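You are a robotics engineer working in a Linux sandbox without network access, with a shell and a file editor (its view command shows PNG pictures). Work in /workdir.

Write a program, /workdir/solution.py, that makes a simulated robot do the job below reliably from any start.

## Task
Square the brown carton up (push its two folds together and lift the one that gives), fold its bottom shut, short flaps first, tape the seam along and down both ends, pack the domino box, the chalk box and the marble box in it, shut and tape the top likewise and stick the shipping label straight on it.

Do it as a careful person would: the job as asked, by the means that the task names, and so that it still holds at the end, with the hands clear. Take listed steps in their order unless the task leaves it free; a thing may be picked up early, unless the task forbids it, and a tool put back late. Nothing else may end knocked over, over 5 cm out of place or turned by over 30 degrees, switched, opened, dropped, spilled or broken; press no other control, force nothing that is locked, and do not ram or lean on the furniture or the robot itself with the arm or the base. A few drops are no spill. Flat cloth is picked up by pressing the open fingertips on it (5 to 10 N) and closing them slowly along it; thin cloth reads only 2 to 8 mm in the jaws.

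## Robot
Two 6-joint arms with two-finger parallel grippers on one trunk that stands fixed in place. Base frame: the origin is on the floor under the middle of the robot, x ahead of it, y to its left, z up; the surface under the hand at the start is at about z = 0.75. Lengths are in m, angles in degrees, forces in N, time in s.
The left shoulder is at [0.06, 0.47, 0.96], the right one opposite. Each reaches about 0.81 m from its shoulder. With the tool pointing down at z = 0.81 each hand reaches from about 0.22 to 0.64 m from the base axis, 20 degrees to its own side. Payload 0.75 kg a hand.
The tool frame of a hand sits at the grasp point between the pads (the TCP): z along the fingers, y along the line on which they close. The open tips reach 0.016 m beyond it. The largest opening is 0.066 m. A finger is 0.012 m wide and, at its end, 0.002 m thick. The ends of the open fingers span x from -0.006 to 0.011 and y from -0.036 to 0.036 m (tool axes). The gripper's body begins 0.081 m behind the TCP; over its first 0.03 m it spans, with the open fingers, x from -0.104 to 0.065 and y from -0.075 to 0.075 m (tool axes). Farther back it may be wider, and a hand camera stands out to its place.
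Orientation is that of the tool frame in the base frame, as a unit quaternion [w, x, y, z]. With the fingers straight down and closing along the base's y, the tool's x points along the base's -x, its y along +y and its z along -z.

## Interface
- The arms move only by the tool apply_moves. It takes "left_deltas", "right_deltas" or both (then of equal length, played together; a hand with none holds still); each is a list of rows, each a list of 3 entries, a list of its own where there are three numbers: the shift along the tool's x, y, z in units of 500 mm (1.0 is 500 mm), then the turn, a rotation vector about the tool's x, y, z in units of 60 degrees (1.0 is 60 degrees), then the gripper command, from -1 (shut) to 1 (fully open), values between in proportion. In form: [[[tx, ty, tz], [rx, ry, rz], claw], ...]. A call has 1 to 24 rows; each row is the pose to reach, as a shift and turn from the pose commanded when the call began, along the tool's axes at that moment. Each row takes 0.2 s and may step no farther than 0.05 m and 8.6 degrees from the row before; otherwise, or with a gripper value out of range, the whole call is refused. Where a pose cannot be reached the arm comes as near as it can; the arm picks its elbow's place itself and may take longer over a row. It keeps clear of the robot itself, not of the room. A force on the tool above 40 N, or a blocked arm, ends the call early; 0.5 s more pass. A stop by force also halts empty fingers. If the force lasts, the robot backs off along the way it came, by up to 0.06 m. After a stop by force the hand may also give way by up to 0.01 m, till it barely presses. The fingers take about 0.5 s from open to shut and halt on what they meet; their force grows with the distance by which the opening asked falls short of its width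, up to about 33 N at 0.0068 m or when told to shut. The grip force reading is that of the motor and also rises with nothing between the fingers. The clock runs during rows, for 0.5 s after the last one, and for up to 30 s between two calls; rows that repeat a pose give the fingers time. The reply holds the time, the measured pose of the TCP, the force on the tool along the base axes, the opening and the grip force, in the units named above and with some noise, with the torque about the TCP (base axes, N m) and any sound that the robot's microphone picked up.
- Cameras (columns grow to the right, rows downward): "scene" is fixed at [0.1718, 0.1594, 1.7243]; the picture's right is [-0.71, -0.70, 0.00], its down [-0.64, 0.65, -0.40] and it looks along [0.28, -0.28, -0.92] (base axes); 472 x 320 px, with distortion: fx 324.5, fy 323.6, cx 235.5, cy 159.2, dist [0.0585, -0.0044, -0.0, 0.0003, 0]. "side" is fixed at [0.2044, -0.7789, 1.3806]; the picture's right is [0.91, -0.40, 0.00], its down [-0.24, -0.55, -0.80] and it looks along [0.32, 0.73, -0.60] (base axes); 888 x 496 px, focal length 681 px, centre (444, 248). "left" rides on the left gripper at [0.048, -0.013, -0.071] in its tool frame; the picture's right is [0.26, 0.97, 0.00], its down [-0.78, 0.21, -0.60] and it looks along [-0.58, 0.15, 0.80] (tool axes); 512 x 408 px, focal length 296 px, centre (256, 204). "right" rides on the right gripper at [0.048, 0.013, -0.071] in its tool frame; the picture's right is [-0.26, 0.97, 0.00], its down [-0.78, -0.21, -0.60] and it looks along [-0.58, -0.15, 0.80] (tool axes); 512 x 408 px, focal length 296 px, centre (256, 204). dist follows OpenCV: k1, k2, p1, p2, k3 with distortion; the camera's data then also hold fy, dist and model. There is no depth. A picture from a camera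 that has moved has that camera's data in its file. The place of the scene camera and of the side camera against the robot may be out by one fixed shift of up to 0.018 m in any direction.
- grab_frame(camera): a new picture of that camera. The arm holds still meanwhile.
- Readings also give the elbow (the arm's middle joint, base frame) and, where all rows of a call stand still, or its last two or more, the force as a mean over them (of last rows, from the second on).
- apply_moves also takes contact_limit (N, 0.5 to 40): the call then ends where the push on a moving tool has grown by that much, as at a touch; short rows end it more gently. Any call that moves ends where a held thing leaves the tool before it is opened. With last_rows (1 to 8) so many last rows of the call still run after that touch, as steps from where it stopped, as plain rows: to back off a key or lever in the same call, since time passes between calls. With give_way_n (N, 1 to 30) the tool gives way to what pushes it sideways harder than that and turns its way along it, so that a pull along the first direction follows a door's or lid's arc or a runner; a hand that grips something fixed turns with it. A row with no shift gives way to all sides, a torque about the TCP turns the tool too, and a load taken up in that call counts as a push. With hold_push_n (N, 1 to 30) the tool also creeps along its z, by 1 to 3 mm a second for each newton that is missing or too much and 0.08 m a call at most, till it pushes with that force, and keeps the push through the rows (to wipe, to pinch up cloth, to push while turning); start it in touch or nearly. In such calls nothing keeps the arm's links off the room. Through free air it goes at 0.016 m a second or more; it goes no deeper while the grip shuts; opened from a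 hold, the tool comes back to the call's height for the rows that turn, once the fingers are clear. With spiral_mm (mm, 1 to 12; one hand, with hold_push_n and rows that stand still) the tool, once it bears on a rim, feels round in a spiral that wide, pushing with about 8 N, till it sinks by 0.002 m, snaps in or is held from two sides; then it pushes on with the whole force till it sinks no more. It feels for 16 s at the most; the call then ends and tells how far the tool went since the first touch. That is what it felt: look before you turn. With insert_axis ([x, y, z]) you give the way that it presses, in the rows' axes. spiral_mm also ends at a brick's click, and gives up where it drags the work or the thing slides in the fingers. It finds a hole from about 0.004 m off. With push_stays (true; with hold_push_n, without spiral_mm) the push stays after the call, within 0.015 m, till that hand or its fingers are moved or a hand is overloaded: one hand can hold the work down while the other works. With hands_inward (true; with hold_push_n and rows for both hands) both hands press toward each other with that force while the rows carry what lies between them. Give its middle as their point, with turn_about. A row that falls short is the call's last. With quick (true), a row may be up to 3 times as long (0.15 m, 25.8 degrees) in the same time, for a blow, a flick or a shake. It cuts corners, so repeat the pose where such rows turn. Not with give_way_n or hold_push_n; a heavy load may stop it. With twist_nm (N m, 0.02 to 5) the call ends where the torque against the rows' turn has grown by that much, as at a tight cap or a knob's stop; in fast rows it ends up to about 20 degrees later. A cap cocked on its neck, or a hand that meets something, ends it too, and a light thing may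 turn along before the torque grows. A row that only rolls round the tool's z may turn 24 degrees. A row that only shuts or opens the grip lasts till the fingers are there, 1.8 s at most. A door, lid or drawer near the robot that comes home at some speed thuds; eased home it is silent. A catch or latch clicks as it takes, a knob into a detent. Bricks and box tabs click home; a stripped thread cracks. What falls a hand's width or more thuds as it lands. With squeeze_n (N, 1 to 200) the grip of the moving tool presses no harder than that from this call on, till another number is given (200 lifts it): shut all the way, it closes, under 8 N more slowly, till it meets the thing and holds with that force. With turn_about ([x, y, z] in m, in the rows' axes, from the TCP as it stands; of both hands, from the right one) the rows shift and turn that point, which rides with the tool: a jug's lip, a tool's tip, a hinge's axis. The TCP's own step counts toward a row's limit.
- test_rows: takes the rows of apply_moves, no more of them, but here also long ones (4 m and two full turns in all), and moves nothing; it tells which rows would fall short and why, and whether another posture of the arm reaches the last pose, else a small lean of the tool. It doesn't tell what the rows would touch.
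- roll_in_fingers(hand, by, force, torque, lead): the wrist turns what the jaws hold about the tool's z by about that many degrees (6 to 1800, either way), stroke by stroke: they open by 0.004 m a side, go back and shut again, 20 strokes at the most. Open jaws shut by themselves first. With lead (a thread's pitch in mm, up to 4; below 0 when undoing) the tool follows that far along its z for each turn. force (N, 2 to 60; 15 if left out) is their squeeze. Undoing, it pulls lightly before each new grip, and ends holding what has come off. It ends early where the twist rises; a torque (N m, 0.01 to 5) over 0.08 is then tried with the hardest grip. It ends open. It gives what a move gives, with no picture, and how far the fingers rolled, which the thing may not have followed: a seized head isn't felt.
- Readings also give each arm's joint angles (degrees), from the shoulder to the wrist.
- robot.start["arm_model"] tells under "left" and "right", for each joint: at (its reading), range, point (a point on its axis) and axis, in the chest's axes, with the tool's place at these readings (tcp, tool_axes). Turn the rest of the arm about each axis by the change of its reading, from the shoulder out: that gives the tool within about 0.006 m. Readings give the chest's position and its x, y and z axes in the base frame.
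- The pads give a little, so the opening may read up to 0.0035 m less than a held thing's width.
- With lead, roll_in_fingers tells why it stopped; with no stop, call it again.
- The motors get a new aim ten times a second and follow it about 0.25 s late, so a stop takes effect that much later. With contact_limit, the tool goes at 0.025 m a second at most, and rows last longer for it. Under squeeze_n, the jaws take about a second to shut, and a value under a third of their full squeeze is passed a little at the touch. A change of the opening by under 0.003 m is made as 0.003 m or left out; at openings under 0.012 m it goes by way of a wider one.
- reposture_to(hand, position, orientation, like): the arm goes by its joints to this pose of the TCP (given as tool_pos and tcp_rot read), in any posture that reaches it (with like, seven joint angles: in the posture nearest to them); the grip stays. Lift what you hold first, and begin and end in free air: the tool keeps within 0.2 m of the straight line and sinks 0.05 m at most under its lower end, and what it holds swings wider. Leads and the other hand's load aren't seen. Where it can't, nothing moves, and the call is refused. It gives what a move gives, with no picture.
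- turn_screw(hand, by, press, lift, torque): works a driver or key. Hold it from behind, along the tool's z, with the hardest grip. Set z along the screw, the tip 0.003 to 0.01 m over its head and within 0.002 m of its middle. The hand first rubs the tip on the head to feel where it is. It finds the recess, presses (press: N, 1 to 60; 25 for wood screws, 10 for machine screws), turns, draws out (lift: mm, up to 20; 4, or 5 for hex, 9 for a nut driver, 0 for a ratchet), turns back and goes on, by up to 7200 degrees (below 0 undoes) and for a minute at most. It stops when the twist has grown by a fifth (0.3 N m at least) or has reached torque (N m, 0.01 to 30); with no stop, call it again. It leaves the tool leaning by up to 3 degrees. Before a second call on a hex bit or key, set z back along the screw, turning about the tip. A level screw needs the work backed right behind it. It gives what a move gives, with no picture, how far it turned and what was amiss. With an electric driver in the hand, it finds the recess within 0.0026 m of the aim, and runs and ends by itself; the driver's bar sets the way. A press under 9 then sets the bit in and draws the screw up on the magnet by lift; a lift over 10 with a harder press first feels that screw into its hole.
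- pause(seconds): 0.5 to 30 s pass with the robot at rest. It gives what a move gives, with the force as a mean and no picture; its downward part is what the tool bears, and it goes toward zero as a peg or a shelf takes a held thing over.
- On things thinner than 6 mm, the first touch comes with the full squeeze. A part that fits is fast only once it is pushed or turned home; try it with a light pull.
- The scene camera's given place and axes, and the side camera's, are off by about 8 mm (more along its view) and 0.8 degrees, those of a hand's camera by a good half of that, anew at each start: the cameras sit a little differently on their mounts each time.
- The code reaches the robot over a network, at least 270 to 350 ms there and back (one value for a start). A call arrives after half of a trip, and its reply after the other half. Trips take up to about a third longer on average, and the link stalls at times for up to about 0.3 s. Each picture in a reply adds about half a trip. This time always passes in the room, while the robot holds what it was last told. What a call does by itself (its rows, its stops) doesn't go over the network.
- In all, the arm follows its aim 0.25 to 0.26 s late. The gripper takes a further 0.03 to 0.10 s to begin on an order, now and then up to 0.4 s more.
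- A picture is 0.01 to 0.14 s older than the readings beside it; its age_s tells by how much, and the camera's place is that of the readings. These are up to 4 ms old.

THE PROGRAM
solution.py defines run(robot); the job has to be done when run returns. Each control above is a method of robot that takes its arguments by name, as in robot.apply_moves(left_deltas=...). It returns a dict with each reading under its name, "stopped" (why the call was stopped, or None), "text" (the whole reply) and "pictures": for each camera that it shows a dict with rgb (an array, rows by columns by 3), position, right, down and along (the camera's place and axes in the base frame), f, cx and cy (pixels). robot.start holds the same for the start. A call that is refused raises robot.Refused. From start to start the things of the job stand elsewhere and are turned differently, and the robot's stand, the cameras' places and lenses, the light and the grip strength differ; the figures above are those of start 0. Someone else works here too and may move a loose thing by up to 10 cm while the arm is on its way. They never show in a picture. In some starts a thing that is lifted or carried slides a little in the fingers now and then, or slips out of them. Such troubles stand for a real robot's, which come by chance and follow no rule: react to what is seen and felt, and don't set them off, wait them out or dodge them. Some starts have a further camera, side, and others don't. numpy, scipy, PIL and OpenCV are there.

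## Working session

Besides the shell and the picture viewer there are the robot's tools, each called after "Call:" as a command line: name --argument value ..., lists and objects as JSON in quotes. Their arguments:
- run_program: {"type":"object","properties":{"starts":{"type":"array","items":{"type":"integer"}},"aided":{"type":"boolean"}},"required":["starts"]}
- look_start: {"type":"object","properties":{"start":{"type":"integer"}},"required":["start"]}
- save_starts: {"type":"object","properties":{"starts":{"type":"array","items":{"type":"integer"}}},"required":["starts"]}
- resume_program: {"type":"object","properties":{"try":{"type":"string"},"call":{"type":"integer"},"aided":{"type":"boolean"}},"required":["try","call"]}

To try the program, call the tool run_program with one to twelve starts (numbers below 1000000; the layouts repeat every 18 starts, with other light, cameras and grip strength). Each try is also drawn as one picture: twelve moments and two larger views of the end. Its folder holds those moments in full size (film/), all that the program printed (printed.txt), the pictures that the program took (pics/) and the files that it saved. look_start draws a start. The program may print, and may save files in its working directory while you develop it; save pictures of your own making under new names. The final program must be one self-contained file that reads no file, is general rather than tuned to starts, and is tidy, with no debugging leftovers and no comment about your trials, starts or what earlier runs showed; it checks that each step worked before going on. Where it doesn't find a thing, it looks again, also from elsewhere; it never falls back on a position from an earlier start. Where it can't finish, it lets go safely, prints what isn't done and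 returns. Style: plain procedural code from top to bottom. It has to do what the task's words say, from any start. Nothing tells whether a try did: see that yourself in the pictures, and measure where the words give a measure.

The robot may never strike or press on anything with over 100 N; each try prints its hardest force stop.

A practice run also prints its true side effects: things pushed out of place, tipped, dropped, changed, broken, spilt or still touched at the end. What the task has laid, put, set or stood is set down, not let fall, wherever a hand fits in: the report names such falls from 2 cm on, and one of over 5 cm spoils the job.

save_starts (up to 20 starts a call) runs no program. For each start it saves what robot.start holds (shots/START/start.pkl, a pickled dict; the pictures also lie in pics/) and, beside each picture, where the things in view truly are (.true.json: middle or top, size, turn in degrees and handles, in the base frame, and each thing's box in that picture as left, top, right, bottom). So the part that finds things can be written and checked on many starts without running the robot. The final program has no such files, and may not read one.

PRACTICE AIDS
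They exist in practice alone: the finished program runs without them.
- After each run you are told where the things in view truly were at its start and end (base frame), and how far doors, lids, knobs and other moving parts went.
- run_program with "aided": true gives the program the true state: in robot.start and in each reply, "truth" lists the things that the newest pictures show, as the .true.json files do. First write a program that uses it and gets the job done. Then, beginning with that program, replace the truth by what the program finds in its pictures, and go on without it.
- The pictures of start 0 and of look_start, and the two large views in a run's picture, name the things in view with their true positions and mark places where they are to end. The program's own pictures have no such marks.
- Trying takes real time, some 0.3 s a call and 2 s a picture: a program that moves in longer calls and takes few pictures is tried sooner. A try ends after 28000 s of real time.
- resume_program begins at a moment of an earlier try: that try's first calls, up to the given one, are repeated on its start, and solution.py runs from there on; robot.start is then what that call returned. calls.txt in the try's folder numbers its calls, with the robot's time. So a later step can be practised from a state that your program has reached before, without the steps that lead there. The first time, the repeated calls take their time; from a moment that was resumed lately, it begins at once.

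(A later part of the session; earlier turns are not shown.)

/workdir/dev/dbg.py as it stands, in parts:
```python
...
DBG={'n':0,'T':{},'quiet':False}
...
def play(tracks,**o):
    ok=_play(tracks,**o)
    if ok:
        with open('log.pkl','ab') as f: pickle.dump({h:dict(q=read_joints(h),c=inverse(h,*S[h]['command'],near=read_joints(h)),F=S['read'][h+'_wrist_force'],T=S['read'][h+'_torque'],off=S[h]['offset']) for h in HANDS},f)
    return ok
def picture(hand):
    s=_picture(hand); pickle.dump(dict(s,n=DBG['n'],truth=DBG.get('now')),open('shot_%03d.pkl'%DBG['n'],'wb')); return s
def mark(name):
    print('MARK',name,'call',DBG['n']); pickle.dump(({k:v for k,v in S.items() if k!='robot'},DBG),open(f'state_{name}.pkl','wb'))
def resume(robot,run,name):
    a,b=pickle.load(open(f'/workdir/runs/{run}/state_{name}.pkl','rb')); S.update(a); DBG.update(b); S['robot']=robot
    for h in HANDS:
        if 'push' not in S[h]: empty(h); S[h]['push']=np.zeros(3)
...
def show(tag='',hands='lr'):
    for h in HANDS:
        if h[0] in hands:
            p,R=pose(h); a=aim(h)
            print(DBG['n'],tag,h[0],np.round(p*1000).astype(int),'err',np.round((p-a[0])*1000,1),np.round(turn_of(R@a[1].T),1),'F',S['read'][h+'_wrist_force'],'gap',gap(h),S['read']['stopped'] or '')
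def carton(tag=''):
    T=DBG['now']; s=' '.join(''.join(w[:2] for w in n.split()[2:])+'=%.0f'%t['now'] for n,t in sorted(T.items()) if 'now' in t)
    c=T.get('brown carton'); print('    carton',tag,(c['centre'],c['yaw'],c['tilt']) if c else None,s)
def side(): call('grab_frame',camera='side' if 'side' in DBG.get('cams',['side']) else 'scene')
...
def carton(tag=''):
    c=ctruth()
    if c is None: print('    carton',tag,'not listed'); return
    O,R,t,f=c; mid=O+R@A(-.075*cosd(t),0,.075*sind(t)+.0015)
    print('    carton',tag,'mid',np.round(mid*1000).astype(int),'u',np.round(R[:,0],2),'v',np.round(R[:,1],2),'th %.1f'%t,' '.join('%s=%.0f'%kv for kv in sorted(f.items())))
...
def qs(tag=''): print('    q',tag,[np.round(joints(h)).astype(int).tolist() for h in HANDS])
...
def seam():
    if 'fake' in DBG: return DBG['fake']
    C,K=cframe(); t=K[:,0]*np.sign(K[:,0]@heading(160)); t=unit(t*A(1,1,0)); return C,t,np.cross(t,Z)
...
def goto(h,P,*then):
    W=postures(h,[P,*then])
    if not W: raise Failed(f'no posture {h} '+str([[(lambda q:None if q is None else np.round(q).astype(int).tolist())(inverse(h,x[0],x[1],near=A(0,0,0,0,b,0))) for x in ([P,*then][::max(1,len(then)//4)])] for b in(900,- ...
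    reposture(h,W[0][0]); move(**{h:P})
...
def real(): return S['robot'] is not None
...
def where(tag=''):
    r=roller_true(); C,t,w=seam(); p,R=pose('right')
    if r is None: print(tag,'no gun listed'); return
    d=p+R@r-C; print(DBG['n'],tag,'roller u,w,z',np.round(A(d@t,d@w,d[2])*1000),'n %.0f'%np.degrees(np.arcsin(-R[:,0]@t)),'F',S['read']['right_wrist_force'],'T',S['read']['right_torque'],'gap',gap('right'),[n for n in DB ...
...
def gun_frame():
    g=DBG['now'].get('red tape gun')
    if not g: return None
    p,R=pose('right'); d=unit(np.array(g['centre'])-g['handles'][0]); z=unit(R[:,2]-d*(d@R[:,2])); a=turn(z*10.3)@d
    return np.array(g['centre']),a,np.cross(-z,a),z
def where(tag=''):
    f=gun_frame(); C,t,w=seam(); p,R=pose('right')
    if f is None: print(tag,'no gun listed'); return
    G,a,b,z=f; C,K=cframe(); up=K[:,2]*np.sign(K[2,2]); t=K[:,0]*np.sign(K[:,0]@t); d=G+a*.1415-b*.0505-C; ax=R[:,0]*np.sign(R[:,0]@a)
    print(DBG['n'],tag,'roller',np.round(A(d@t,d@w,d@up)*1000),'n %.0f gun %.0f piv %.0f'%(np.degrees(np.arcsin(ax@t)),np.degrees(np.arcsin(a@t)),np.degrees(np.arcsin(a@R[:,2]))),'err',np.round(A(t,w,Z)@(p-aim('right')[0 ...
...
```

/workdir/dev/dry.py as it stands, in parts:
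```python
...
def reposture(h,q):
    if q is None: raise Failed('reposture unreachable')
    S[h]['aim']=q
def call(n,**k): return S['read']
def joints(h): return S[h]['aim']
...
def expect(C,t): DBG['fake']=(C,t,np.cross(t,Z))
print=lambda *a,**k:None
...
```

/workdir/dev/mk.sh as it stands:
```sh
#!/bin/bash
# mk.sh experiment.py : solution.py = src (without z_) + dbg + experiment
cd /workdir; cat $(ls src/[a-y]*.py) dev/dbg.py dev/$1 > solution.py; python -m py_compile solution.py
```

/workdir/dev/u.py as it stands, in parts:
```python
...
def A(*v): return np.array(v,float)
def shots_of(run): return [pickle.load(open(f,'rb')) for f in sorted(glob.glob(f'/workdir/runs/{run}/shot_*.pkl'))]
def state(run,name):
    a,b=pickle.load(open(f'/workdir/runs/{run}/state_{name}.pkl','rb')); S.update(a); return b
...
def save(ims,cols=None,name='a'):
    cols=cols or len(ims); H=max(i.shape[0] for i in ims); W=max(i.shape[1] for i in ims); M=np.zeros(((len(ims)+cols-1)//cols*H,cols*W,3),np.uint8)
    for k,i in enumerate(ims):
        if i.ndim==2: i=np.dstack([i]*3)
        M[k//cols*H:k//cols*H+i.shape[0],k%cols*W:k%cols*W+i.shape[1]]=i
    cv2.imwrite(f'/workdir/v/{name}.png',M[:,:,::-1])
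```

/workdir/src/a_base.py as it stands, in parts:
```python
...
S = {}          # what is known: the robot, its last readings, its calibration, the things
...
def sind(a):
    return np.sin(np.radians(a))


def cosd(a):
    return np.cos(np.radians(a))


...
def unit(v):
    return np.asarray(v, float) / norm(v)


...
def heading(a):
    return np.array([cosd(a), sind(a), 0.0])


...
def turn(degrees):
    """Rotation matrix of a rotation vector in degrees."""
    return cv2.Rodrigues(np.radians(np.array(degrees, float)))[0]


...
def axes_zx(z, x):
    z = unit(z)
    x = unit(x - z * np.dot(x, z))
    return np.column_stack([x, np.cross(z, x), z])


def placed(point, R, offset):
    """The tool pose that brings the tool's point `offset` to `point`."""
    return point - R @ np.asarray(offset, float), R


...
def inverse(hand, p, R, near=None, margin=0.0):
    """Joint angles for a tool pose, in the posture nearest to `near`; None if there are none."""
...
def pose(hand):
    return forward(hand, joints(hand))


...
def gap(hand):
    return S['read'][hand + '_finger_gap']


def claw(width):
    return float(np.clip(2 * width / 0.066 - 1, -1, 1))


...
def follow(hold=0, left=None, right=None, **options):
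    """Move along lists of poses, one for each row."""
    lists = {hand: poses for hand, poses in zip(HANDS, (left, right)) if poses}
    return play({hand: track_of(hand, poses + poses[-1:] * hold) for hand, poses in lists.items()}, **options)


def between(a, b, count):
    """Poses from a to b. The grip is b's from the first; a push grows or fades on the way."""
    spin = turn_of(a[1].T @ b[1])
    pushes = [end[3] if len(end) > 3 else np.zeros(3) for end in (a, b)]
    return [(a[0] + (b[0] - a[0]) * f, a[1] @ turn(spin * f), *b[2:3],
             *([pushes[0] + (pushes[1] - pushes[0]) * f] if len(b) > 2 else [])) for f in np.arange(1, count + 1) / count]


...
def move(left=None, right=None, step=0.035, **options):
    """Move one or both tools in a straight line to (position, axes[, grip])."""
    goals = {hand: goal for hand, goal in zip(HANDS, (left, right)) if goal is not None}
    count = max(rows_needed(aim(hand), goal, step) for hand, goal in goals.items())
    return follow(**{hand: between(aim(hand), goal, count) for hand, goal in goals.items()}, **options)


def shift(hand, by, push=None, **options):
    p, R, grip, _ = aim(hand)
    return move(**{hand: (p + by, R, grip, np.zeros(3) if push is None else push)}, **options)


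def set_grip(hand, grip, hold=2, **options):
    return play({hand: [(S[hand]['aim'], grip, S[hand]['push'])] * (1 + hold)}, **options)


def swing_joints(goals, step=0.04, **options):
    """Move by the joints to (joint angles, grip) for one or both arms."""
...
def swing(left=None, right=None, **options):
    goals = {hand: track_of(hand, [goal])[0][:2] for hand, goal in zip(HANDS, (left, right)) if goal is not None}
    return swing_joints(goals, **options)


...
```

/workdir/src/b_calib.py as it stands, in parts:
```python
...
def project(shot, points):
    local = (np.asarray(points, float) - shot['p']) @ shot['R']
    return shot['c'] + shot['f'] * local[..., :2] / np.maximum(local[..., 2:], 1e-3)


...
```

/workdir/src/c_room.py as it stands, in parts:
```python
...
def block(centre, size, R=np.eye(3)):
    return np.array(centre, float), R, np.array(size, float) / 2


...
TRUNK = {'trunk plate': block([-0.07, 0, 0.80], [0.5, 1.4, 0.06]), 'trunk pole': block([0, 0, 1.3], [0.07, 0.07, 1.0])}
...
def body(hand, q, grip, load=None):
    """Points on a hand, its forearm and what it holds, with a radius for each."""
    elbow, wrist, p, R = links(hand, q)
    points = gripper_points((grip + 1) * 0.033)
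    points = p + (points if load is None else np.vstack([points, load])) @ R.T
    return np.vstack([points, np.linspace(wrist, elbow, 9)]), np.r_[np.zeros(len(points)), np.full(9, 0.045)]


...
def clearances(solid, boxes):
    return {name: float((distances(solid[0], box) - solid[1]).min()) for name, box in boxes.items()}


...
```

View /workdir/v/m.png

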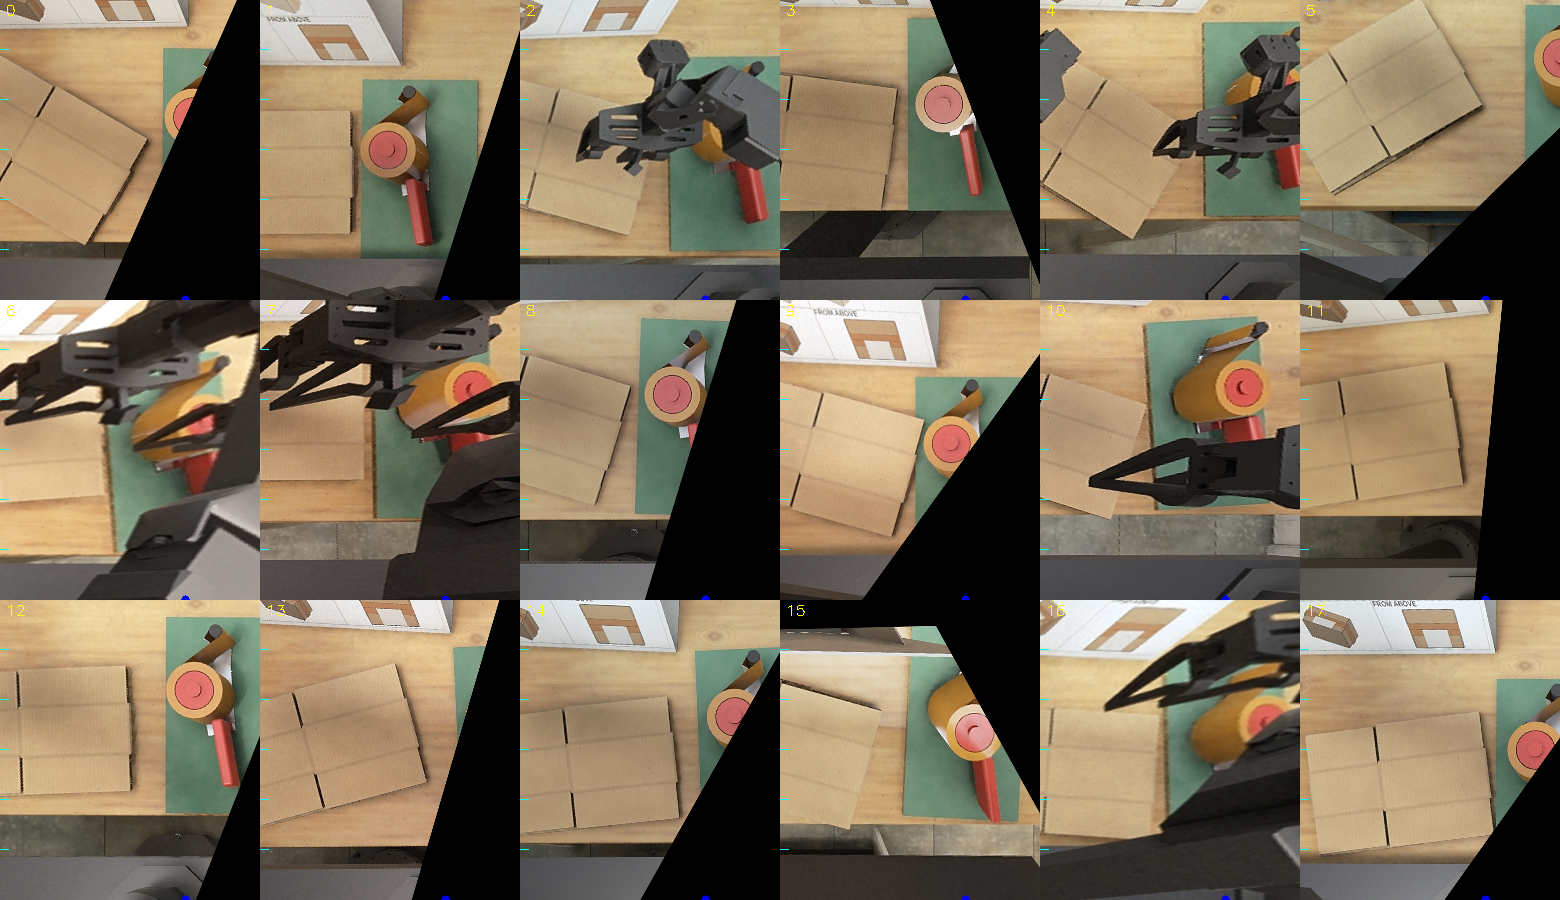

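```bash
cd /workdir && cat dev/u.py && sed -n 1,60p src/b_calib.py && python3 - <<'EOF'
exec(open('/workdir/dev/u.py').read())
import pickle
s=pickle.load(open('runs/045_start1/shot_124.pkl','rb')); print(s.keys()); 
St,D=pickle.load(open('runs/045_start1/state_gun.pkl','rb')); S.update(St); print(S['right']['mount'],S['right']['offset'],S['left']['offset']); print(D['now']['red tape gun'])
EOF
```

```text
import os,sys
for f in sorted(os.listdir('/workdir/src')):
    if f.endswith('.py') and f[0]!='z': exec(open('/workdir/src/'+f).read())
import pickle,glob
np.set_printoptions(precision=4, suppress=True, linewidth=170)
def A(*v): return np.array(v,float)
def shots_of(run): return [pickle.load(open(f,'rb')) for f in sorted(glob.glob(f'/workdir/runs/{run}/shot_*.pkl'))]
def state(run,name):
    a,b=pickle.load(open(f'/workdir/runs/{run}/state_{name}.pkl','rb')); S.update(a); return b
def rect(s,O,a,b,na,nb,res):
    i,j=np.meshgrid(np.arange(na),np.arange(nb)); m=project(s,O+i[...,None]*res*a+j[...,None]*res*b).astype(np.float32)
    return cv2.remap(s['rgb'],m[...,0],m[...,1],cv2.INTER_CUBIC)
def save(ims,cols=None,name='a'):
    cols=cols or len(ims); H=max(i.shape[0] for i in ims); W=max(i.shape[1] for i in ims); M=np.zeros(((len(ims)+cols-1)//cols*H,cols*W,3),np.uint8)
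    for k,i in enumerate(ims):
        if i.ndim==2: i=np.dstack([i]*3)
        M[k//cols*H:k//cols*H+i.shape[0],k%cols*W:k%cols*W+i.shape[1]]=i
    cv2.imwrite(f'/workdir/v/{name}.png',M[:,:,::-1])


# ---------------------------------------------------------------- cameras and their calibration

SURVEY = {
    'left': [[67, 0, 110, -21, 75, 52], [67, -5, 112, -21, 53, 111], [38, 30, 58, 7, 93, 89],
             [0, 19, 117, 78, 80, 24], [33, 6, 128, 97, 45, 23], [-9, 8, 131, 79, 69, -12],
             [38, 29, 65, 18, 89, -50], [18, 15, 82, 14, 88, -94], [72, 0, 109, -34, 90, -26]],
    'right': [[39, 21, 68, 5, 102, 79], [56, 8, 102, -24, 70, 96], [53, -16, 121, 26, 43, 61],
              [72, 6, 117, -42, 93, 9], [71, 8, 119, -56, 70, -5], [24, 19, 83, 14, 80, -82],
              [37, 34, 45, 3, 115, -58], [-2, 26, 107, 72, 85, -4], [-19, -6, 133, 56, 65, 3]]}


def begin(robot):
    S.update(robot=robot, read=robot.start, table=0.75)
    for hand in HANDS:
        p, R = read_pose(hand)
        shot = robot.start['pictures'][hand]
        Rc = Rotation.from_matrix(np.column_stack([shot['right'], shot['down'], shot['along']])).as_matrix()
        S[hand] = dict(offset=np.zeros(6), friction=np.ones(6), grip=1.0,
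                       mount=(R.T @ (shot['position'] - p), R.T @ Rc))
    for hand in HANDS:
        empty(hand)
        sync(hand)


def camera_pose(hand, q, mount):
    p, R = forward(hand, q)
    return p + R @ mount[0], R @ mount[1]


def picture(hand):
    """A picture from a hand, with its camera's calibrated place."""
    shot = call('grab_frame', camera=hand)['pictures'][hand]
    p, R = camera_pose(hand, joints(hand), S[hand]['mount'])
    return dict(rgb=np.asarray(shot['rgb'], np.uint8), p=p, R=R, f=shot['f'], c=np.array([shot['cx'], shot['cy']]) - 0.5,
                hand=hand, q=read_joints(hand), tool=pose(hand), gap=gap(hand))


def project(shot, points):
    local = (np.asarray(points, float) - shot['p']) @ shot['R']
    return shot['c'] + shot['f'] * local[..., :2] / np.maximum(local[..., 2:], 1e-3)


def rays(shot, pixels):
    flat = (np.asarray(pixels, float) - shot['c']) / shot['f']
    return np.concatenate([flat, np.ones(flat.shape[:-1] + (1,))], -1) @ shot['R'].T


def on_level(shot, pixels, z):
    d = rays(shot, pixels)
    return shot['p'] + d * ((z - shot['p'][2]) / np.minimum(d[..., 2], -1e-3))[..., None]


def feature_tracks(shots):
    """Spots of texture seen in three or more pictures: picture index, spot index, pixel, first guess of the spots."""
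    sift = cv2.SIFT_create(2500, contrastThreshold=0.01)
    found = []
    for shot in shots:
        keys, words = sift.detectAndCompute(cv2.cvtColor(shot['rgb'], cv2.COLOR_RGB2GRAY), None)
dict_keys(['rgb', 'p', 'R', 'f', 'c', 'hand', 'q', 'tool', 'gap', 'n', 'truth'])
(array([ 0.0511,  0.0124, -0.0712]), array([[-0.2573, -0.7792, -0.5715],
       [ 0.9663, -0.2069, -0.1529],
       [ 0.0009, -0.5916,  0.8062]])) [ 1.0295  0.98   -0.3755 -4.4679  0.5625  2.9876] [ 0.5743  0.5354 -0.4108  0.4061 -0.9818 -0.9129]
{'name': 'red tape gun', 'centre': [0.586, -0.213, 1.136], 'size': [0.307, 0.125, 0.058], 'yaw': 140.0, 'tilt': 91, 'foot_top_z': [0.978, 1.295], 'handles': [[0.576, -0.21, 1.231]]}
```

```bash
cd /workdir && python3 - <<'EOF'
exec(open('/workdir/dev/u.py').read())
s=pickle.load(open('runs/045_start1/shot_124.pkl','rb')); p,R=s['tool']; ims=[]
for d in (A(0,0,0),A(.009,0,.009)):
    im=cv2.resize(s['rgb'],None,fx=1.6,fy=1.6,interpolation=cv2.INTER_CUBIC)
    def L(P,c): cv2.polylines(im,[((project(s,p+(np.array(P)+d*(c[0]==0))@R.T)+.5)*1.6).astype(np.int32)],False,c,1)
    for z in(-.018,.01): L([(.06,-.012,z),(-.021,-.012,z),(-.021,.012,z),(.06,.012,z)],(0,255,0))
    for r in(.037,.0535,.013): L([(-.085+r*cosd(k),.026+r*sind(k),-.033) for k in range(0,361,10)],(0,0,255))
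    for y in(-.011,.011): L([(-.0026,y,.017),(.0076,y,.017)],(255,255,0))
    ims.append(im)
save(ims,name='m')
EOF
```

```text
(no output)
```

View /workdir/v/m.png

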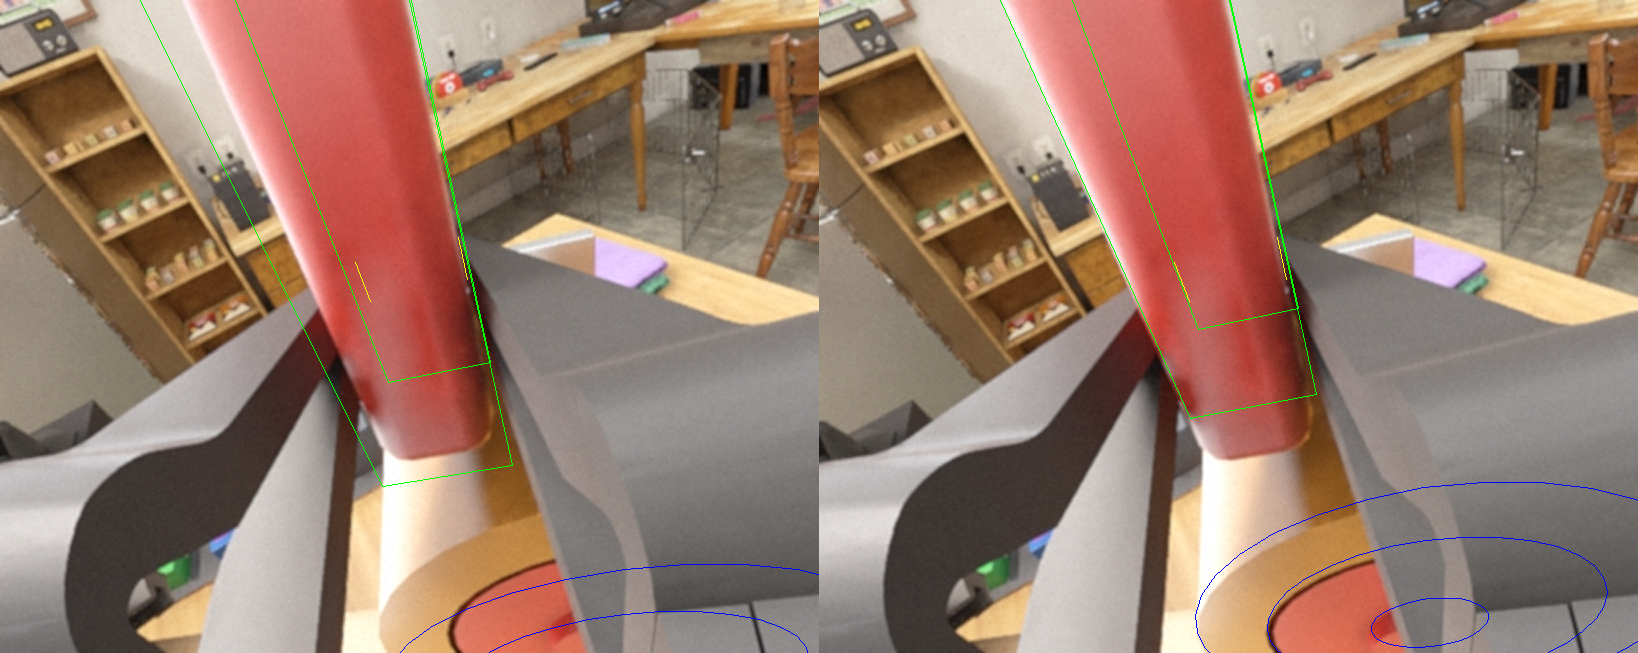

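```bash
cd /workdir
cat >> dev/dbg.py <<'EOF'
GA=-0.046
def gunR(n,t):
    a=-Z*cosd(n)+t*sind(n); b=-Z*sind(n)-t*cosd(n); return np.column_stack([a,-b,np.cross(b,a)])
def gpt(a,b,z=0): return A(a-GA,-(b+0.017),z-0.006)
ROLLER=gpt(.1415,-.0505)
GUNPTS=np.array([gpt(a,b,z) for z in(-0.029,0.029) for a,b in [(.037+.0535*cosd(k),.009+.0535*sind(k)) for k in range(0,360,30)]+[(.1415+.012*cosd(k),-.0505+.012*sind(k)) for k in range(0,360,60)]+[(.13,-.0245),(0,-.035),(.07,-.05)]]+[gpt(a,b,z) for a in(-.153,-.12,-.09) for b in(-.029,-.005) for z in(-.014,.014)])
def gun(tag=''):
    f=gun_frame()
    if f is None: print('   no gun'); return
    G,a,b,z=f; p,R=pose('right'); g=DBG['now']['red tape gun']
    print('    gun',tag,'grip point off',np.round((R.T@(G+a*GA-b*.017-p))*1000),'pivot %.0f inplane %.0f'%(np.degrees(np.arcsin(a@R[:,2])),np.degrees(np.arcsin(a@R[:,1]))),'tilt',g['tilt'],'foot',g['foot_top_z'][0],'gap',gap('right'),'F',S['read']['right_wrist_force'],S['read']['right_grasp_force'])
EOF
cat > dev/e35.py <<'EOF'
def run(robot):
    resume(robot,'044_start1','B'); C,t,w=seam()
    G=A(0.358,-0.389,0.785); a=heading(10); b=np.cross(Z,a)
    P=G+a*GA-b*0.017-Z*0.006; R0=axes_zx(-Z,a); R=turn(a*11)@R0
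    R1=gunR(-62,heading(155)); N=gpt(.1415,-.058,.029); N0=P+R0@N
    path=[placed(N0+Z*0.004*np.sqrt(1-Rk[2,2]**2),Rk,N) for _,Rk in between((P,R),(P,R1),18)]
    over=placed(C-t*0.15+Z*0.13,gunR(10,t),ROLLER)
    shift('right',Z*0.05)
    goto('right',(P-R[:,2]*0.09,R,claw(0.05)),(P,R),*path)
    move(right=(P,R),step=0.02,hold=1); gun('open'); set_grip('right',-1,hold=4); gun('shut')
    S['right'].update(load=GUNPTS,point=ROLLER)
    for k in(0,6,12): follow(right=path[k:k+6]); gun(k)
    S['right'].update(weight=(Z*4.5,gpt(.027,0)))
    move(right=(path[-1][0]+Z*0.12,gunR(-75,heading(155)))); gun('lifted'); qs()
    swing_joints({'right':(A(-5,-12,112,90,35,140),-1.0)}); gun('high')
    reposture('right',A(0,-12,107,-90,-35,90)); gun('flipped'); qs()
    swing(right=over); show('over'); gun(); where(); side(); qs(); picture('right'); mark('gun')
    U,H=0.1135+0.012,0.0525+0.012
    def at(u,z,n,F=0*Z): return (*placed(C+t*u+Z*z,gunR(n,t),ROLLER),-1.0,F)
    if real(): return
    move(right=at(-U,0,15)); move(right=at(-U,H,15)); move(right=at(0,H,-30)); move(right=at(U,H,-65)); move(right=at(U,0,-70)); move(right=at(U,0,-30))
EOF
python3 - <<'EOF'
import re
s=open('/workdir/dev/dry.py').read()
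s=s.replace("""    S[h]['aim']=q
def call""","""    q0=S[h]['aim']
    if S[h]['load'] is not None: play({h:[(q0+(q-q0)*f,S[h]['grip'],0*Z) for f in np.linspace(0,1,30)]})
    S[h]['aim']=q
def call""")
open('/workdir/dev/dry.py','w').write(s)
EOF
python3 dev/dry.py e35.py -v && dev/mk.sh e35.py
```

```text
line 8  [[29, 37, 24, 20, 118, -24]]
line 9  [[0, -4, 135, 14, 51, 161]]
line 10 r:table=8 r:gun=-31 [[4, 12, 140, 22, 31, 155]]
line 10 r:table=13 r:gun=-28 [[4, 12, 140, 22, 31, 155]]
line 12 r:table=6 [[-9, 14, 139, 55, 49, 132]]
line 12 r:table=6 [[-18, 21, 140, 76, 69, 125]]
line 12 r:table=5 [[-23, 32, 142, 92, 90, 124]]
line 14  [[-23, 3, 144, 92, 89, 138]]
line 15  [[-5, -12, 112, 90, 35, 140]]
line 16  q5=1 [[0, -12, 107, -90, -35, 90]]
line 17  [[9, 18, 81, -84, -54, 90]]
line 21  [[10, 25, 97, -68, -59, 67]]
line 21  [[10, 20, 92, -74, -55, 79]]
line 21  [[47, -9, 128, -30, -33, -4]]
line 21 r:trunk pole=-12 arms=2 [[90, 4, 129, 38, -50, -92]]
line 21 r:trunk pole=-17 arms=5 [[92, 18, 131, 33, -63, -87]]
line 21 r:trunk pole=-8 arms=5 [[73, -1, 135, 15, -44, -41]]
ok
```

```bash
cd /workdir && cat > /tmp/q.py <<'EOF'
exec(open('/workdir/dev/u.py').read()); exec(open('/workdir/dev/dbg.py').read())
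B=dict(TRUNK,base=block([.06,-.47,.9],[.16,.16,.16]))
for zc in(.876,.8025):
  for n in(-58,-70):
    print('z',zc,'n',n)
    for C in(A(.397,-.128,zc),A(.38,-.16,zc),A(.38,-.19,zc),A(.42,-.16,zc),A(.45,-.13,zc)):
        s=''
        for hd in(140,152,160,170,180):
            t=heading(hd); q=inverse('right',*placed(C+t*.1255,gunR(n,t),ROLLER),near=A(80,0,130,30,-50,-80))
            if q is None: s+=' | none        '; continue
            c=clearances(body('right',q,-.3,GUNPTS),B); s+=' | %4d %4d %4d'%tuple(v*1000 for v in c.values())
        print(C[:2],s)
EOF
python3 /tmp/q.py
```

```text
z 0.876 n -58
[ 0.397 -0.128]  |  101   -6  178 |   92   -3  141 |   88   15  110 |   87   17   68 |   89   78   27
[ 0.38 -0.16]  |   87  -12  163 |   77   17  120 |   74    7   86 |   73   48   42 |   75  111   -4
[ 0.38 -0.19]  |   87   -2  146 |   77   17   98 |   74   19   61 |   73   78   14 |   75  141  -20
[ 0.42 -0.16]  |  101   16  163 |  101   32  120 |  100   40   87 |   99   56   42 |  100  112    0
[ 0.45 -0.13]  |  101   46  177 |  101   42  140 |  101   62  109 |  101   61   67 |  101   95   31
z 0.876 n -70
[ 0.397 -0.128]  |   65  -18  180 |   65  -19  144 |   65  -13  111 |   65   10   66 |   65   79   18
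[ 0.38 -0.16]  |   65  -29  166 |   65  -10  123 |   65  -21   86 |   65   42   37 |   65  110   -8
[ 0.38 -0.19]  |   65  -22  150 |   65  -10  100 |   65    6   62 |   65   72   11 | none        
[ 0.42 -0.16]  |   65   -5  166 |   65   12  123 |   65    9   86 |   65   42   37 |   65  111   -8
[ 0.45 -0.13]  |   65   24  178 |   65   15  142 |   65   39  110 |   65   31   64 |   65   83   18
z 0.8025 n -58
[ 0.397 -0.128]  |   27   -6  171 |   27   -3  136 |   27   15  105 |   27   17   62 |   27   78   21
[ 0.38 -0.16]  |   27  -12  156 |   24   17  114 |   18    7   80 |   16   48   37 |   17  111   -8
[ 0.38 -0.19]  |   27   -2  140 |   24   17   92 |   18   19   57 |   16   78    9 |   17  140  -38
[ 0.42 -0.16]  |   27   16  156 |   27   32  113 |   27   40   80 |   27   56   36 |   27  112   -7
[ 0.45 -0.13]  |   27   46  169 |   27   42  133 |   27   62  102 |   27   61   59 |   27   95   26
z 0.8025 n -70
[ 0.397 -0.128]  |   -8  -18  175 |   -8  -19  143 |   -8  -13  114 |   -8   10   74 |   -8   78   23
[ 0.38 -0.16]  |   -8  -29  163 |   -8  -10  124 |   -8  -21   92 |   -8   42   43 |   -8  111   -8
[ 0.38 -0.19]  |   -8  -22  149 |   -8  -10  104 |   -8    6   67 |   -8   72   13 |   -8  140  -38
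[ 0.42 -0.16]  |   -8   -5  163 |   -8   12  125 |   -8    9   92 |   -8   42   43 |   -8  110   -8
[ 0.45 -0.13]  |   -8   24  174 |   -8   15  141 |   -8   39  111 |   -8   31   70 |   -8   83   24
```

```bash
cd /workdir && python3 - <<'EOF'
s=open('dev/e35.py').read()
s=s.replace("""'B'); C,t,w=seam()
""","""'B')
    shift('left',A(0.0,-0.072,0),-Z*10,step=0.008,hold=1); carton(); expect(A(.405,-.163,.876),heading(167)); C,t,w=seam()
""")
s=s.replace("move(right=at(U,H,-65)); move(right=at(U,0,-70))","move(right=at(U,H,-60)); move(right=at(U,0,-64))")
open('dev/e35.py','w').write(s)
EOF
python3 dev/dry.py e35.py -v && dev/mk.sh e35.py
```

```text
line 3  [[62, 44, 70, 99, 22, -108]]
line 9  [[29, 37, 24, 20, 118, -24]]
line 10  [[0, -4, 135, 14, 51, 161]]
line 11 r:table=8 r:gun=-31 [[4, 12, 140, 22, 31, 155]]
line 11 r:table=13 r:gun=-28 [[4, 12, 140, 22, 31, 155]]
line 13 r:table=6 [[-9, 14, 139, 55, 49, 132]]
line 13 r:table=6 [[-18, 21, 140, 76, 69, 125]]
line 13 r:table=5 [[-23, 32, 142, 92, 90, 124]]
line 15  [[-23, 3, 144, 92, 89, 138]]
line 16  [[-5, -12, 112, 90, 35, 140]]
line 17  q5=1 [[0, -12, 107, -90, -35, 90]]
line 18  [[8, 34, 55, -91, -69, 102]]
line 22  [[8, 37, 75, -82, -70, 81]]
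line 22  [[8, 33, 69, -85, -69, 92]]
line 22 arms=16 [[29, -9, 128, -66, -54, 23]]
line 22 arms=4 [[78, -19, 151, 2, -42, -61]]
line 22 arms=6 [[81, -1, 156, 4, -65, -66]]
line 22 arms=1 [[54, -14, 149, -31, -49, -9]]
ok
```

Call:
resume_program --try "044_start1" --call 111 --aided true

```text
start 1: the program crashed; ended at 227 s after 12 calls; force stops 0; side effects: parcel right is still touched; parcel back bottom is still touched; parcel gun is still touched; parcel front bottom is still touched; picture: runs/049_start1/film.png
truly, at the start (base frame, m): domino box middle [0.273, 0.247, 0.773], turned -98.0 degrees; brown carton inside top [0.317, -0.008, 0.828], turned -90.0 degrees; chalk box middle [0.361, 0.214, 0.77], turned -91.0 degrees; marble box middle [0.375, 0.323, 0.778], turned -87.0 degrees; shipping label middle [0.487, 0.228, 0.831], turned -95.0 degrees; brown carton left wall middle [0.362, 0.027, 0.758], turned to 2.0 degrees (shut 90.0, open 0.0); brown carton front bottom flap middle [0.273, -0.009, 0.752], turned to 0.0 degrees (shut 90.0, open 0.0); brown carton left bottom flap middle [0.277, 0.027, 0.758], turned to 0.0 degrees (shut 90.0, open 0.0); brown carton back wall middle [0.363, -0.158, 0.761], turned to 178.0 degrees (shut 90.0, open 0.0); brown carton front top flap middle [0.451, -0.008, 0.752], turned to 0.0 degrees (shut 90.0, open 0.0); brown carton left top flap middle [0.447, 0.028, 0.758], turned to 0.0 degrees (shut 90.0, open 0.0); brown carton back bottom flap middle [0.274, -0.158, 0.761], turned to 0.0 degrees (shut 90.0, open 0.0); brown carton back top flap middle [0.452, -0.157, 0.761], turned to 0.0 degrees (shut 90.0, open 0.0); black packing board middle [0.391, 0.272, 0.753], turned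 -95.0 degrees; brown carton right wall middle [0.363, -0.193, 0.754], turned to 2.0 degrees (shut 90.0, open 0.0); brown carton right bottom flap middle [0.278, -0.194, 0.754], turned to -0.0 degrees (shut 90.0, open 0.0)
truly, at the end (base frame, m): brown carton middle [0.435, -0.103, 0.879], turned 150.0 degrees; domino box middle [0.273, 0.247, 0.773], turned -98.0 degrees; brown carton inside top [0.395, -0.171, 0.92], turned 150.0 degrees; chalk box middle [0.361, 0.214, 0.77], turned -91.0 degrees; marble box middle [0.375, 0.323, 0.778], turned -87.0 degrees; shipping label middle [0.487, 0.228, 0.831], turned -95.0 degrees; brown carton right bottom flap middle [0.328, -0.134, 0.922], turned to 89.7 degrees (shut 90.0, open 0.0); brown carton back bottom flap middle [0.37, -0.201, 0.925], turned to 89.5 degrees (shut 90.0, open 0.0); red tape gun middle [0.534, -0.403, 1.227], turned -50.0 degrees; brown carton back wall middle [0.352, -0.232, 0.872], turned to 92.6 degrees (shut 90.0, open 0.0); brown carton right wall middle [0.297, -0.111, 0.875], turned to 87.4 degrees (shut 90.0, open 0.0); brown carton front bottom flap middle [0.414, -0.138, 0.929], turned to 88.2 degrees (shut 90.0, open 0.0); brown carton left bottom flap middle [0.457, -0.205, 0.922], turned to 89.6 degrees (shut 90.0, open 0.0); brown carton back top flap middle [0.359, -0.219, 0.786], turned to 18.1 degrees (shut 90.0, open 0.0); brown carton right top flap middle [0.297, -0.107, 0.791], turned to -2.2 degrees (shut 90.0, open 0.0); brown carton left wall middle [0.49, -0.225, 0.875], turned to 87.4 degrees (shut 90.0, open 0.0)
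truly, parts that move: brown carton left wall turns from 90 (shut) to 0 (open) degrees: 2 at the start, 2 to 88.5 on the way, 87.4 at the end; brown carton front bottom flap turns from 90 (shut) to 0 (open) degrees: 0 at the start, 0 to 88.2 on the way, 88.2 at the end; brown carton left bottom flap turns from 90 (shut) to 0 (open) degrees: 0 at the start, 0 to 89.9 on the way, 89.6 at the end; brown carton back wall turns from 90 (shut) to 0 (open) degrees: 178 at the start, 91.5 to 178 on the way, 92.6 at the end; brown carton front top flap turns from 90 (shut) to 0 (open) degrees: 0 at the start, -0.5 to 1.5 on the way, -0.5 at the end; brown carton left top flap turns from 90 (shut) to 0 (open) degrees: 0 at the start, 0 to 0 on the way, 0 at the end; brown carton back bottom flap turns from 90 (shut) to 0 (open) degrees: 0 at the start, 0 to 90.2 on the way, 89.5 at the end; brown carton back top flap turns from 90 (shut) to 0 (open) degrees: 0 at the start, 0 to 18.2 on the way, 18.1 at the end
    carton  mid [ 393 -167  875] u [ 0.86 -0.51  0.  ] v [ 0.02  0.03 -1.  ] th 87.4 babo=89 bat=18 fbo=88 ft=-0 lbo=90 rbo=90 rt=-2
    gun open grip point off [-4. -1. -3.] pivot 2 inplane 0 tilt 0 foot 0.756 gap 0.0498 F [1.9, -1.0, 3.3] 0.0
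    gun shut grip point off [-4. -7. -4.] pivot 0 inplane 1 tilt 7 foot 0.751 gap 0.0223 F [-0.4, -4.9, 12.6] 32.9
    gun 0 grip point off [-6. -6. -2.] pivot 2 inplane -1 tilt 37 foot 0.751 gap 0.0218 F [-3.6, 1.4, -1.0] 33.3
    gun 6 grip point off [-8. -6.  1.] pivot 3 inplane -1 tilt 65 foot 0.752 gap 0.0218 F [1.8, 0.3, -0.5] 33.4
    gun 12 grip point off [-10.  -3.   3.] pivot 4 inplane -0 tilt 90 foot 0.756 gap 0.0218 F [2.9, -0.6, -1.7] 32.7
    gun lifted grip point off [-11.  -3.   3.] pivot 3 inplane -1 tilt 90 foot 0.916 gap 0.0218 F [-0.9, 0.8, -9.7] 32.7
    q  [[62, 45, 70, 99, 21, -108], [-23, 4, 144, 92, 89, 136]]
    gun high grip point off [-10. -10.  -2.] pivot 3 inplane -0 tilt 80 foot 1.084 gap 0.0218 F [1.8, -0.7, -7.3] 33.3
Traceback (most recent call last):
  File "solution.py", line 701, in run
    reposture('right',A(0,-12,107,-90,-35,90)); gun('flipped'); qs()
    ~~~~~~~~~^^^^^^^^^^^^^^^^^^^^^^^^^^^^^^^^^
  File "solution.py", line 312, in reposture
    call('reposture_to', hand=hand, position=p.tolist(), like=np.insert(told, 2, 0).tolist(),
    ~~~~^^^^^^^^^^^^^^^^^^^^^^^^^^^^^^^^^^^^^^^^^^^^^^^^^^^^^^^^^^^^^^^^^^^^^^^^^^^^^^^^^^^^^
  File "solution.py", line 549, in call
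    r=_call(name,**kw); DBG['n']+=1
  File "solution.py", line 166, in call
    reply = getattr(S['robot'], name)(**arguments)
Refused: it found no way there; nothing moved
```

```bash
cd /workdir
python3 - <<'EOF'
s=open('dev/e35.py').read()
s=s.replace("""'B')
    shift('left',A(0.0,-0.072,0),-Z*10,step=0.008,hold=1); carton(); expect(A(.405,-.163,.876),heading(167)); C,t,w=seam()
""","""'B'); C,t,w=seam()
""")
s=s.replace("gun('shut')","gun('shut'); picture('right'); call('pause',seconds=4); gun('wait'); picture('right')")
s=s.replace("gun(k)","gun(k); picture('right')")
s=s.replace("A(-5,-12,112,90,35,140),-1.0)}); gun('high')","A(-5,-12,112,90,35,120),-1.0)}); swing_joints({'right':(A(0,-12,105,90,20,-90),-1.0)}); gun('high')").replace("A(0,-12,107,-90,-35,90)","A(0,-12,105,-90,-20,90)")
s=s.replace("-0.006; R0","-0.006; R0").replace("Z*0.004*np.sqrt","Z*0.010*np.sqrt")
open('dev/e35.py','w').write(s)
EOF
python3 dev/dry.py e35.py && dev/mk.sh e35.py
```

```text
line 10 r:table=8 r:gun=-31 [[4, 12, 140, 22, 31, 155]]
line 10 r:table=13 r:gun=-28 [[4, 12, 140, 22, 31, 155]]
line 12 r:table=8 [[-9, 13, 139, 55, 49, 133]]
line 12 r:table=10 [[-18, 20, 140, 75, 69, 126]]
line 12 r:table=11 [[-23, 30, 143, 92, 90, 125]]
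line 16  q5=1 [[0, -12, 105, -90, -20, 90]]
line 21 r:trunk pole=-6 arms=3 [[89, 2, 129, 37, -47, -87]]
line 21 r:trunk pole=-11 arms=4 [[90, 14, 132, 32, -60, -82]]
line 21 r:trunk pole=2 arms=4 [[73, -1, 135, 15, -44, -41]]
ok
```

Call:
resume_program --try "044_start1" --call 111 --aided true

```text
start 1: the program crashed; ended at 239 s after 19 calls; force stops 0; side effects: parcel back bottom is still touched; parcel gun is still touched; parcel front bottom is still touched; picture: runs/050_start1/film.png
truly, at the start (base frame, m): domino box middle [0.273, 0.247, 0.773], turned -98.0 degrees; brown carton inside top [0.317, -0.008, 0.828], turned -90.0 degrees; chalk box middle [0.361, 0.214, 0.77], turned -91.0 degrees; marble box middle [0.375, 0.323, 0.778], turned -87.0 degrees; shipping label middle [0.487, 0.228, 0.831], turned -95.0 degrees; brown carton left wall middle [0.362, 0.027, 0.758], turned to 2.0 degrees (shut 90.0, open 0.0); brown carton front bottom flap middle [0.273, -0.009, 0.752], turned to 0.0 degrees (shut 90.0, open 0.0); brown carton left bottom flap middle [0.277, 0.027, 0.758], turned to 0.0 degrees (shut 90.0, open 0.0); brown carton back wall middle [0.363, -0.158, 0.761], turned to 178.0 degrees (shut 90.0, open 0.0); brown carton front top flap middle [0.451, -0.008, 0.752], turned to 0.0 degrees (shut 90.0, open 0.0); brown carton left top flap middle [0.447, 0.028, 0.758], turned to 0.0 degrees (shut 90.0, open 0.0); brown carton back bottom flap middle [0.274, -0.158, 0.761], turned to 0.0 degrees (shut 90.0, open 0.0); brown carton back top flap middle [0.452, -0.157, 0.761], turned to 0.0 degrees (shut 90.0, open 0.0); black packing board middle [0.391, 0.272, 0.753], turned -95.0 degrees; brown carton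 right wall middle [0.363, -0.193, 0.754], turned to 2.0 degrees (shut 90.0, open 0.0); brown carton right bottom flap middle [0.278, -0.194, 0.754], turned to -0.0 degrees (shut 90.0, open 0.0)
truly, at the end (base frame, m): brown carton middle [0.435, -0.06, 0.876], turned 152.0 degrees; domino box middle [0.273, 0.247, 0.773], turned -98.0 degrees; brown carton inside top [0.399, -0.128, 0.921], turned 152.0 degrees; chalk box middle [0.361, 0.214, 0.77], turned -91.0 degrees; marble box middle [0.375, 0.323, 0.778], turned -87.0 degrees; shipping label middle [0.487, 0.228, 0.831], turned -95.0 degrees; brown carton right bottom flap middle [0.332, -0.094, 0.923], turned to 90.0 degrees (shut 90.0, open 0.0); red tape gun middle [0.545, -0.408, 1.207], turned 23.0 degrees; brown carton right wall middle [0.298, -0.076, 0.876], turned to 88.6 degrees (shut 90.0, open 0.0); brown carton back bottom flap middle [0.378, -0.161, 0.927], turned to 90.3 degrees (shut 90.0, open 0.0); brown carton front bottom flap middle [0.417, -0.094, 0.929], turned to 87.1 degrees (shut 90.0, open 0.0); brown carton back wall middle [0.36, -0.195, 0.876], turned to 91.4 degrees (shut 90.0, open 0.0); brown carton left bottom flap middle [0.463, -0.161, 0.923], turned to 90.0 degrees (shut 90.0, open 0.0); brown carton right top flap middle [0.298, -0.076, 0.792], turned to -0.0 degrees (shut 90.0, open 0.0); brown carton back top flap middle [0.36, -0.195, 0.788], turned to -0.0 degrees (shut 90.0, open 0.0); brown carton front top flap middle [0.434, -0.061, 0.788], turned to 1.5 degrees (shut 90.0, open 0.0)
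truly, parts that move: brown carton left wall turns from 90 (shut) to 0 (open) degrees: 2 at the start, 2 to 88.6 on the way, 88.6 at the end; brown carton front bottom flap turns from 90 (shut) to 0 (open) degrees: 0 at the start, 0 to 87.1 on the way, 87.1 at the end; brown carton left bottom flap turns from 90 (shut) to 0 (open) degrees: 0 at the start, 0 to 90 on the way, 90 at the end; brown carton back wall turns from 90 (shut) to 0 (open) degrees: 178 at the start, 91.4 to 178 on the way, 91.4 at the end; brown carton front top flap turns from 90 (shut) to 0 (open) degrees: 0 at the start, 0 to 1.6 on the way, 1.5 at the end; brown carton left top flap turns from 90 (shut) to 0 (open) degrees: 0 at the start, 0 to 0 on the way, 0 at the end; brown carton back bottom flap turns from 90 (shut) to 0 (open) degrees: 0 at the start, 0 to 90.3 on the way, 90.3 at the end; brown carton back top flap turns from 90 (shut) to 0 (open) degrees: 0 at the start, 0 to 0 on the way, -0 at the end
    gun open grip point off [-2. -0. -3.] pivot 2 inplane 0 tilt 0 foot 0.756 gap 0.0498 F [1.2, -0.3, 3.2] 0.1
    gun shut grip point off [-3. -6. -5.] pivot 0 inplane 1 tilt 6 foot 0.752 gap 0.0225 F [-1.5, -4.4, 10.9] 32.5
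    gun wait grip point off [-3. -7. -5.] pivot 0 inplane 1 tilt 6 foot 0.752 gap 0.0225 F [-2.1, -3.5, 12.7] 33.2
    gun 0 grip point off [-4. -7. -3.] pivot 5 inplane -1 tilt 38 foot 0.751 gap 0.0218 F [-2.1, 1.3, -0.1] 32.5
    gun 6 grip point off [-6. -6.  0.] pivot 5 inplane -1 tilt 65 foot 0.754 gap 0.0218 F [1.5, 0.6, -1.4] 32.8
    gun 12 grip point off [-8. -3.  2.] pivot 6 inplane -1 tilt 92 foot 0.759 gap 0.0218 F [3.0, -0.8, -0.3] 32.8
    gun lifted grip point off [-8. -3.  2.] pivot 6 inplane -1 tilt 91 foot 0.923 gap 0.0218 F [-0.5, -0.2, -9.7] 33.1
    q  [[58, 33, 92, 116, 28, -129], [-23, 2, 144, 92, 89, 138]]
    gun high grip point off [-10.   9.  -4.] pivot 6 inplane -1 tilt 94 foot 1.051 gap 0.0218 F [0.8, -1.9, -5.5] 33.3
Traceback (most recent call last):
  File "solution.py", line 700, in run
    reposture('right',A(0,-12,105,-90,-20,90)); gun('flipped'); qs()
    ~~~~~~~~~^^^^^^^^^^^^^^^^^^^^^^^^^^^^^^^^^
  File "solution.py", line 312, in reposture
    call('reposture_to', hand=hand, position=p.tolist(), like=np.insert(told, 2, 0).tolist(),
    ~~~~^^^^^^^^^^^^^^^^^^^^^^^^^^^^^^^^^^^^^^^^^^^^^^^^^^^^^^^^^^^^^^^^^^^^^^^^^^^^^^^^^^^^^
  File "solution.py", line 549, in call
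    r=_call(name,**kw); DBG['n']+=1
  File "solution.py", line 166, in call
    reply = getattr(S['robot'], name)(**arguments)
Refused: it found no way there; nothing moved
```

```bash
cd /workdir && tail -4 runs/050_start1/calls.txt | cut -c1-200; ls runs/050_start1/shot* runs/045_start1/shot*; python3 - <<'EOF'
exec(open('/workdir/dev/u.py').read()); exec(open('/workdir/dev/dbg.py').read())
state('045_start1','gun'); ims=[]
s=shots_of('045_start1')[0]; g=s['truth'].get('red tape gun'); print(g,s['q'])
for s in [s]+shots_of('050_start1'):
    im=s['rgb'].copy(); g=s['truth'].get('red tape gun'); p,R=s['tool']
    if g:
        d=unit(np.array(g['centre'])-g['handles'][0]); z=unit(R[:,2]-d*(d@R[:,2])); a=turn(z*10.3)@d; b=np.cross(-z,a); G=np.array(g['centre'])
        def L(P,c): cv2.polylines(im,[(project(s,G+np.array(P)@np.array([a,b,z]))*16).astype(np.int32)],False,c,1,cv2.LINE_AA,4)
        L([(.037+.037*cosd(k),.009+.037*sind(k),-.029) for k in range(0,361,10)],(0,0,255))
        L([(-.153,-.029,-.014),(-.027,-.029,-.014),(-.027,-.005,-.014),(-.153,-.005,-.014),(-.153,-.029,-.014)],(0,255,0))
    ims.append(im)
save(ims,3,'m')
EOF
```

```text
126 228.0 s apply_moves
127 231.1 s apply_moves
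128 236.8 s apply_moves
129 238.6 s apply_moves
runs/045_start1/shot_115.pkl
runs/045_start1/shot_123.pkl
runs/045_start1/shot_124.pkl
runs/050_start1/shot_117.pkl
runs/050_start1/shot_119.pkl
runs/050_start1/shot_121.pkl
runs/050_start1/shot_123.pkl
runs/050_start1/shot_125.pkl
{'name': 'red tape gun', 'centre': [0.358, -0.389, 0.785], 'size': [0.307, 0.125, 0.058], 'yaw': 10.0, 'tilt': 0, 'foot_top_z': [0.756, 0.814], 'handles': [[0.269, -0.422, 0.785]]} [ 10.6873  -0.9454 115.8882   4.6076  63.9056  -1.1686]
```

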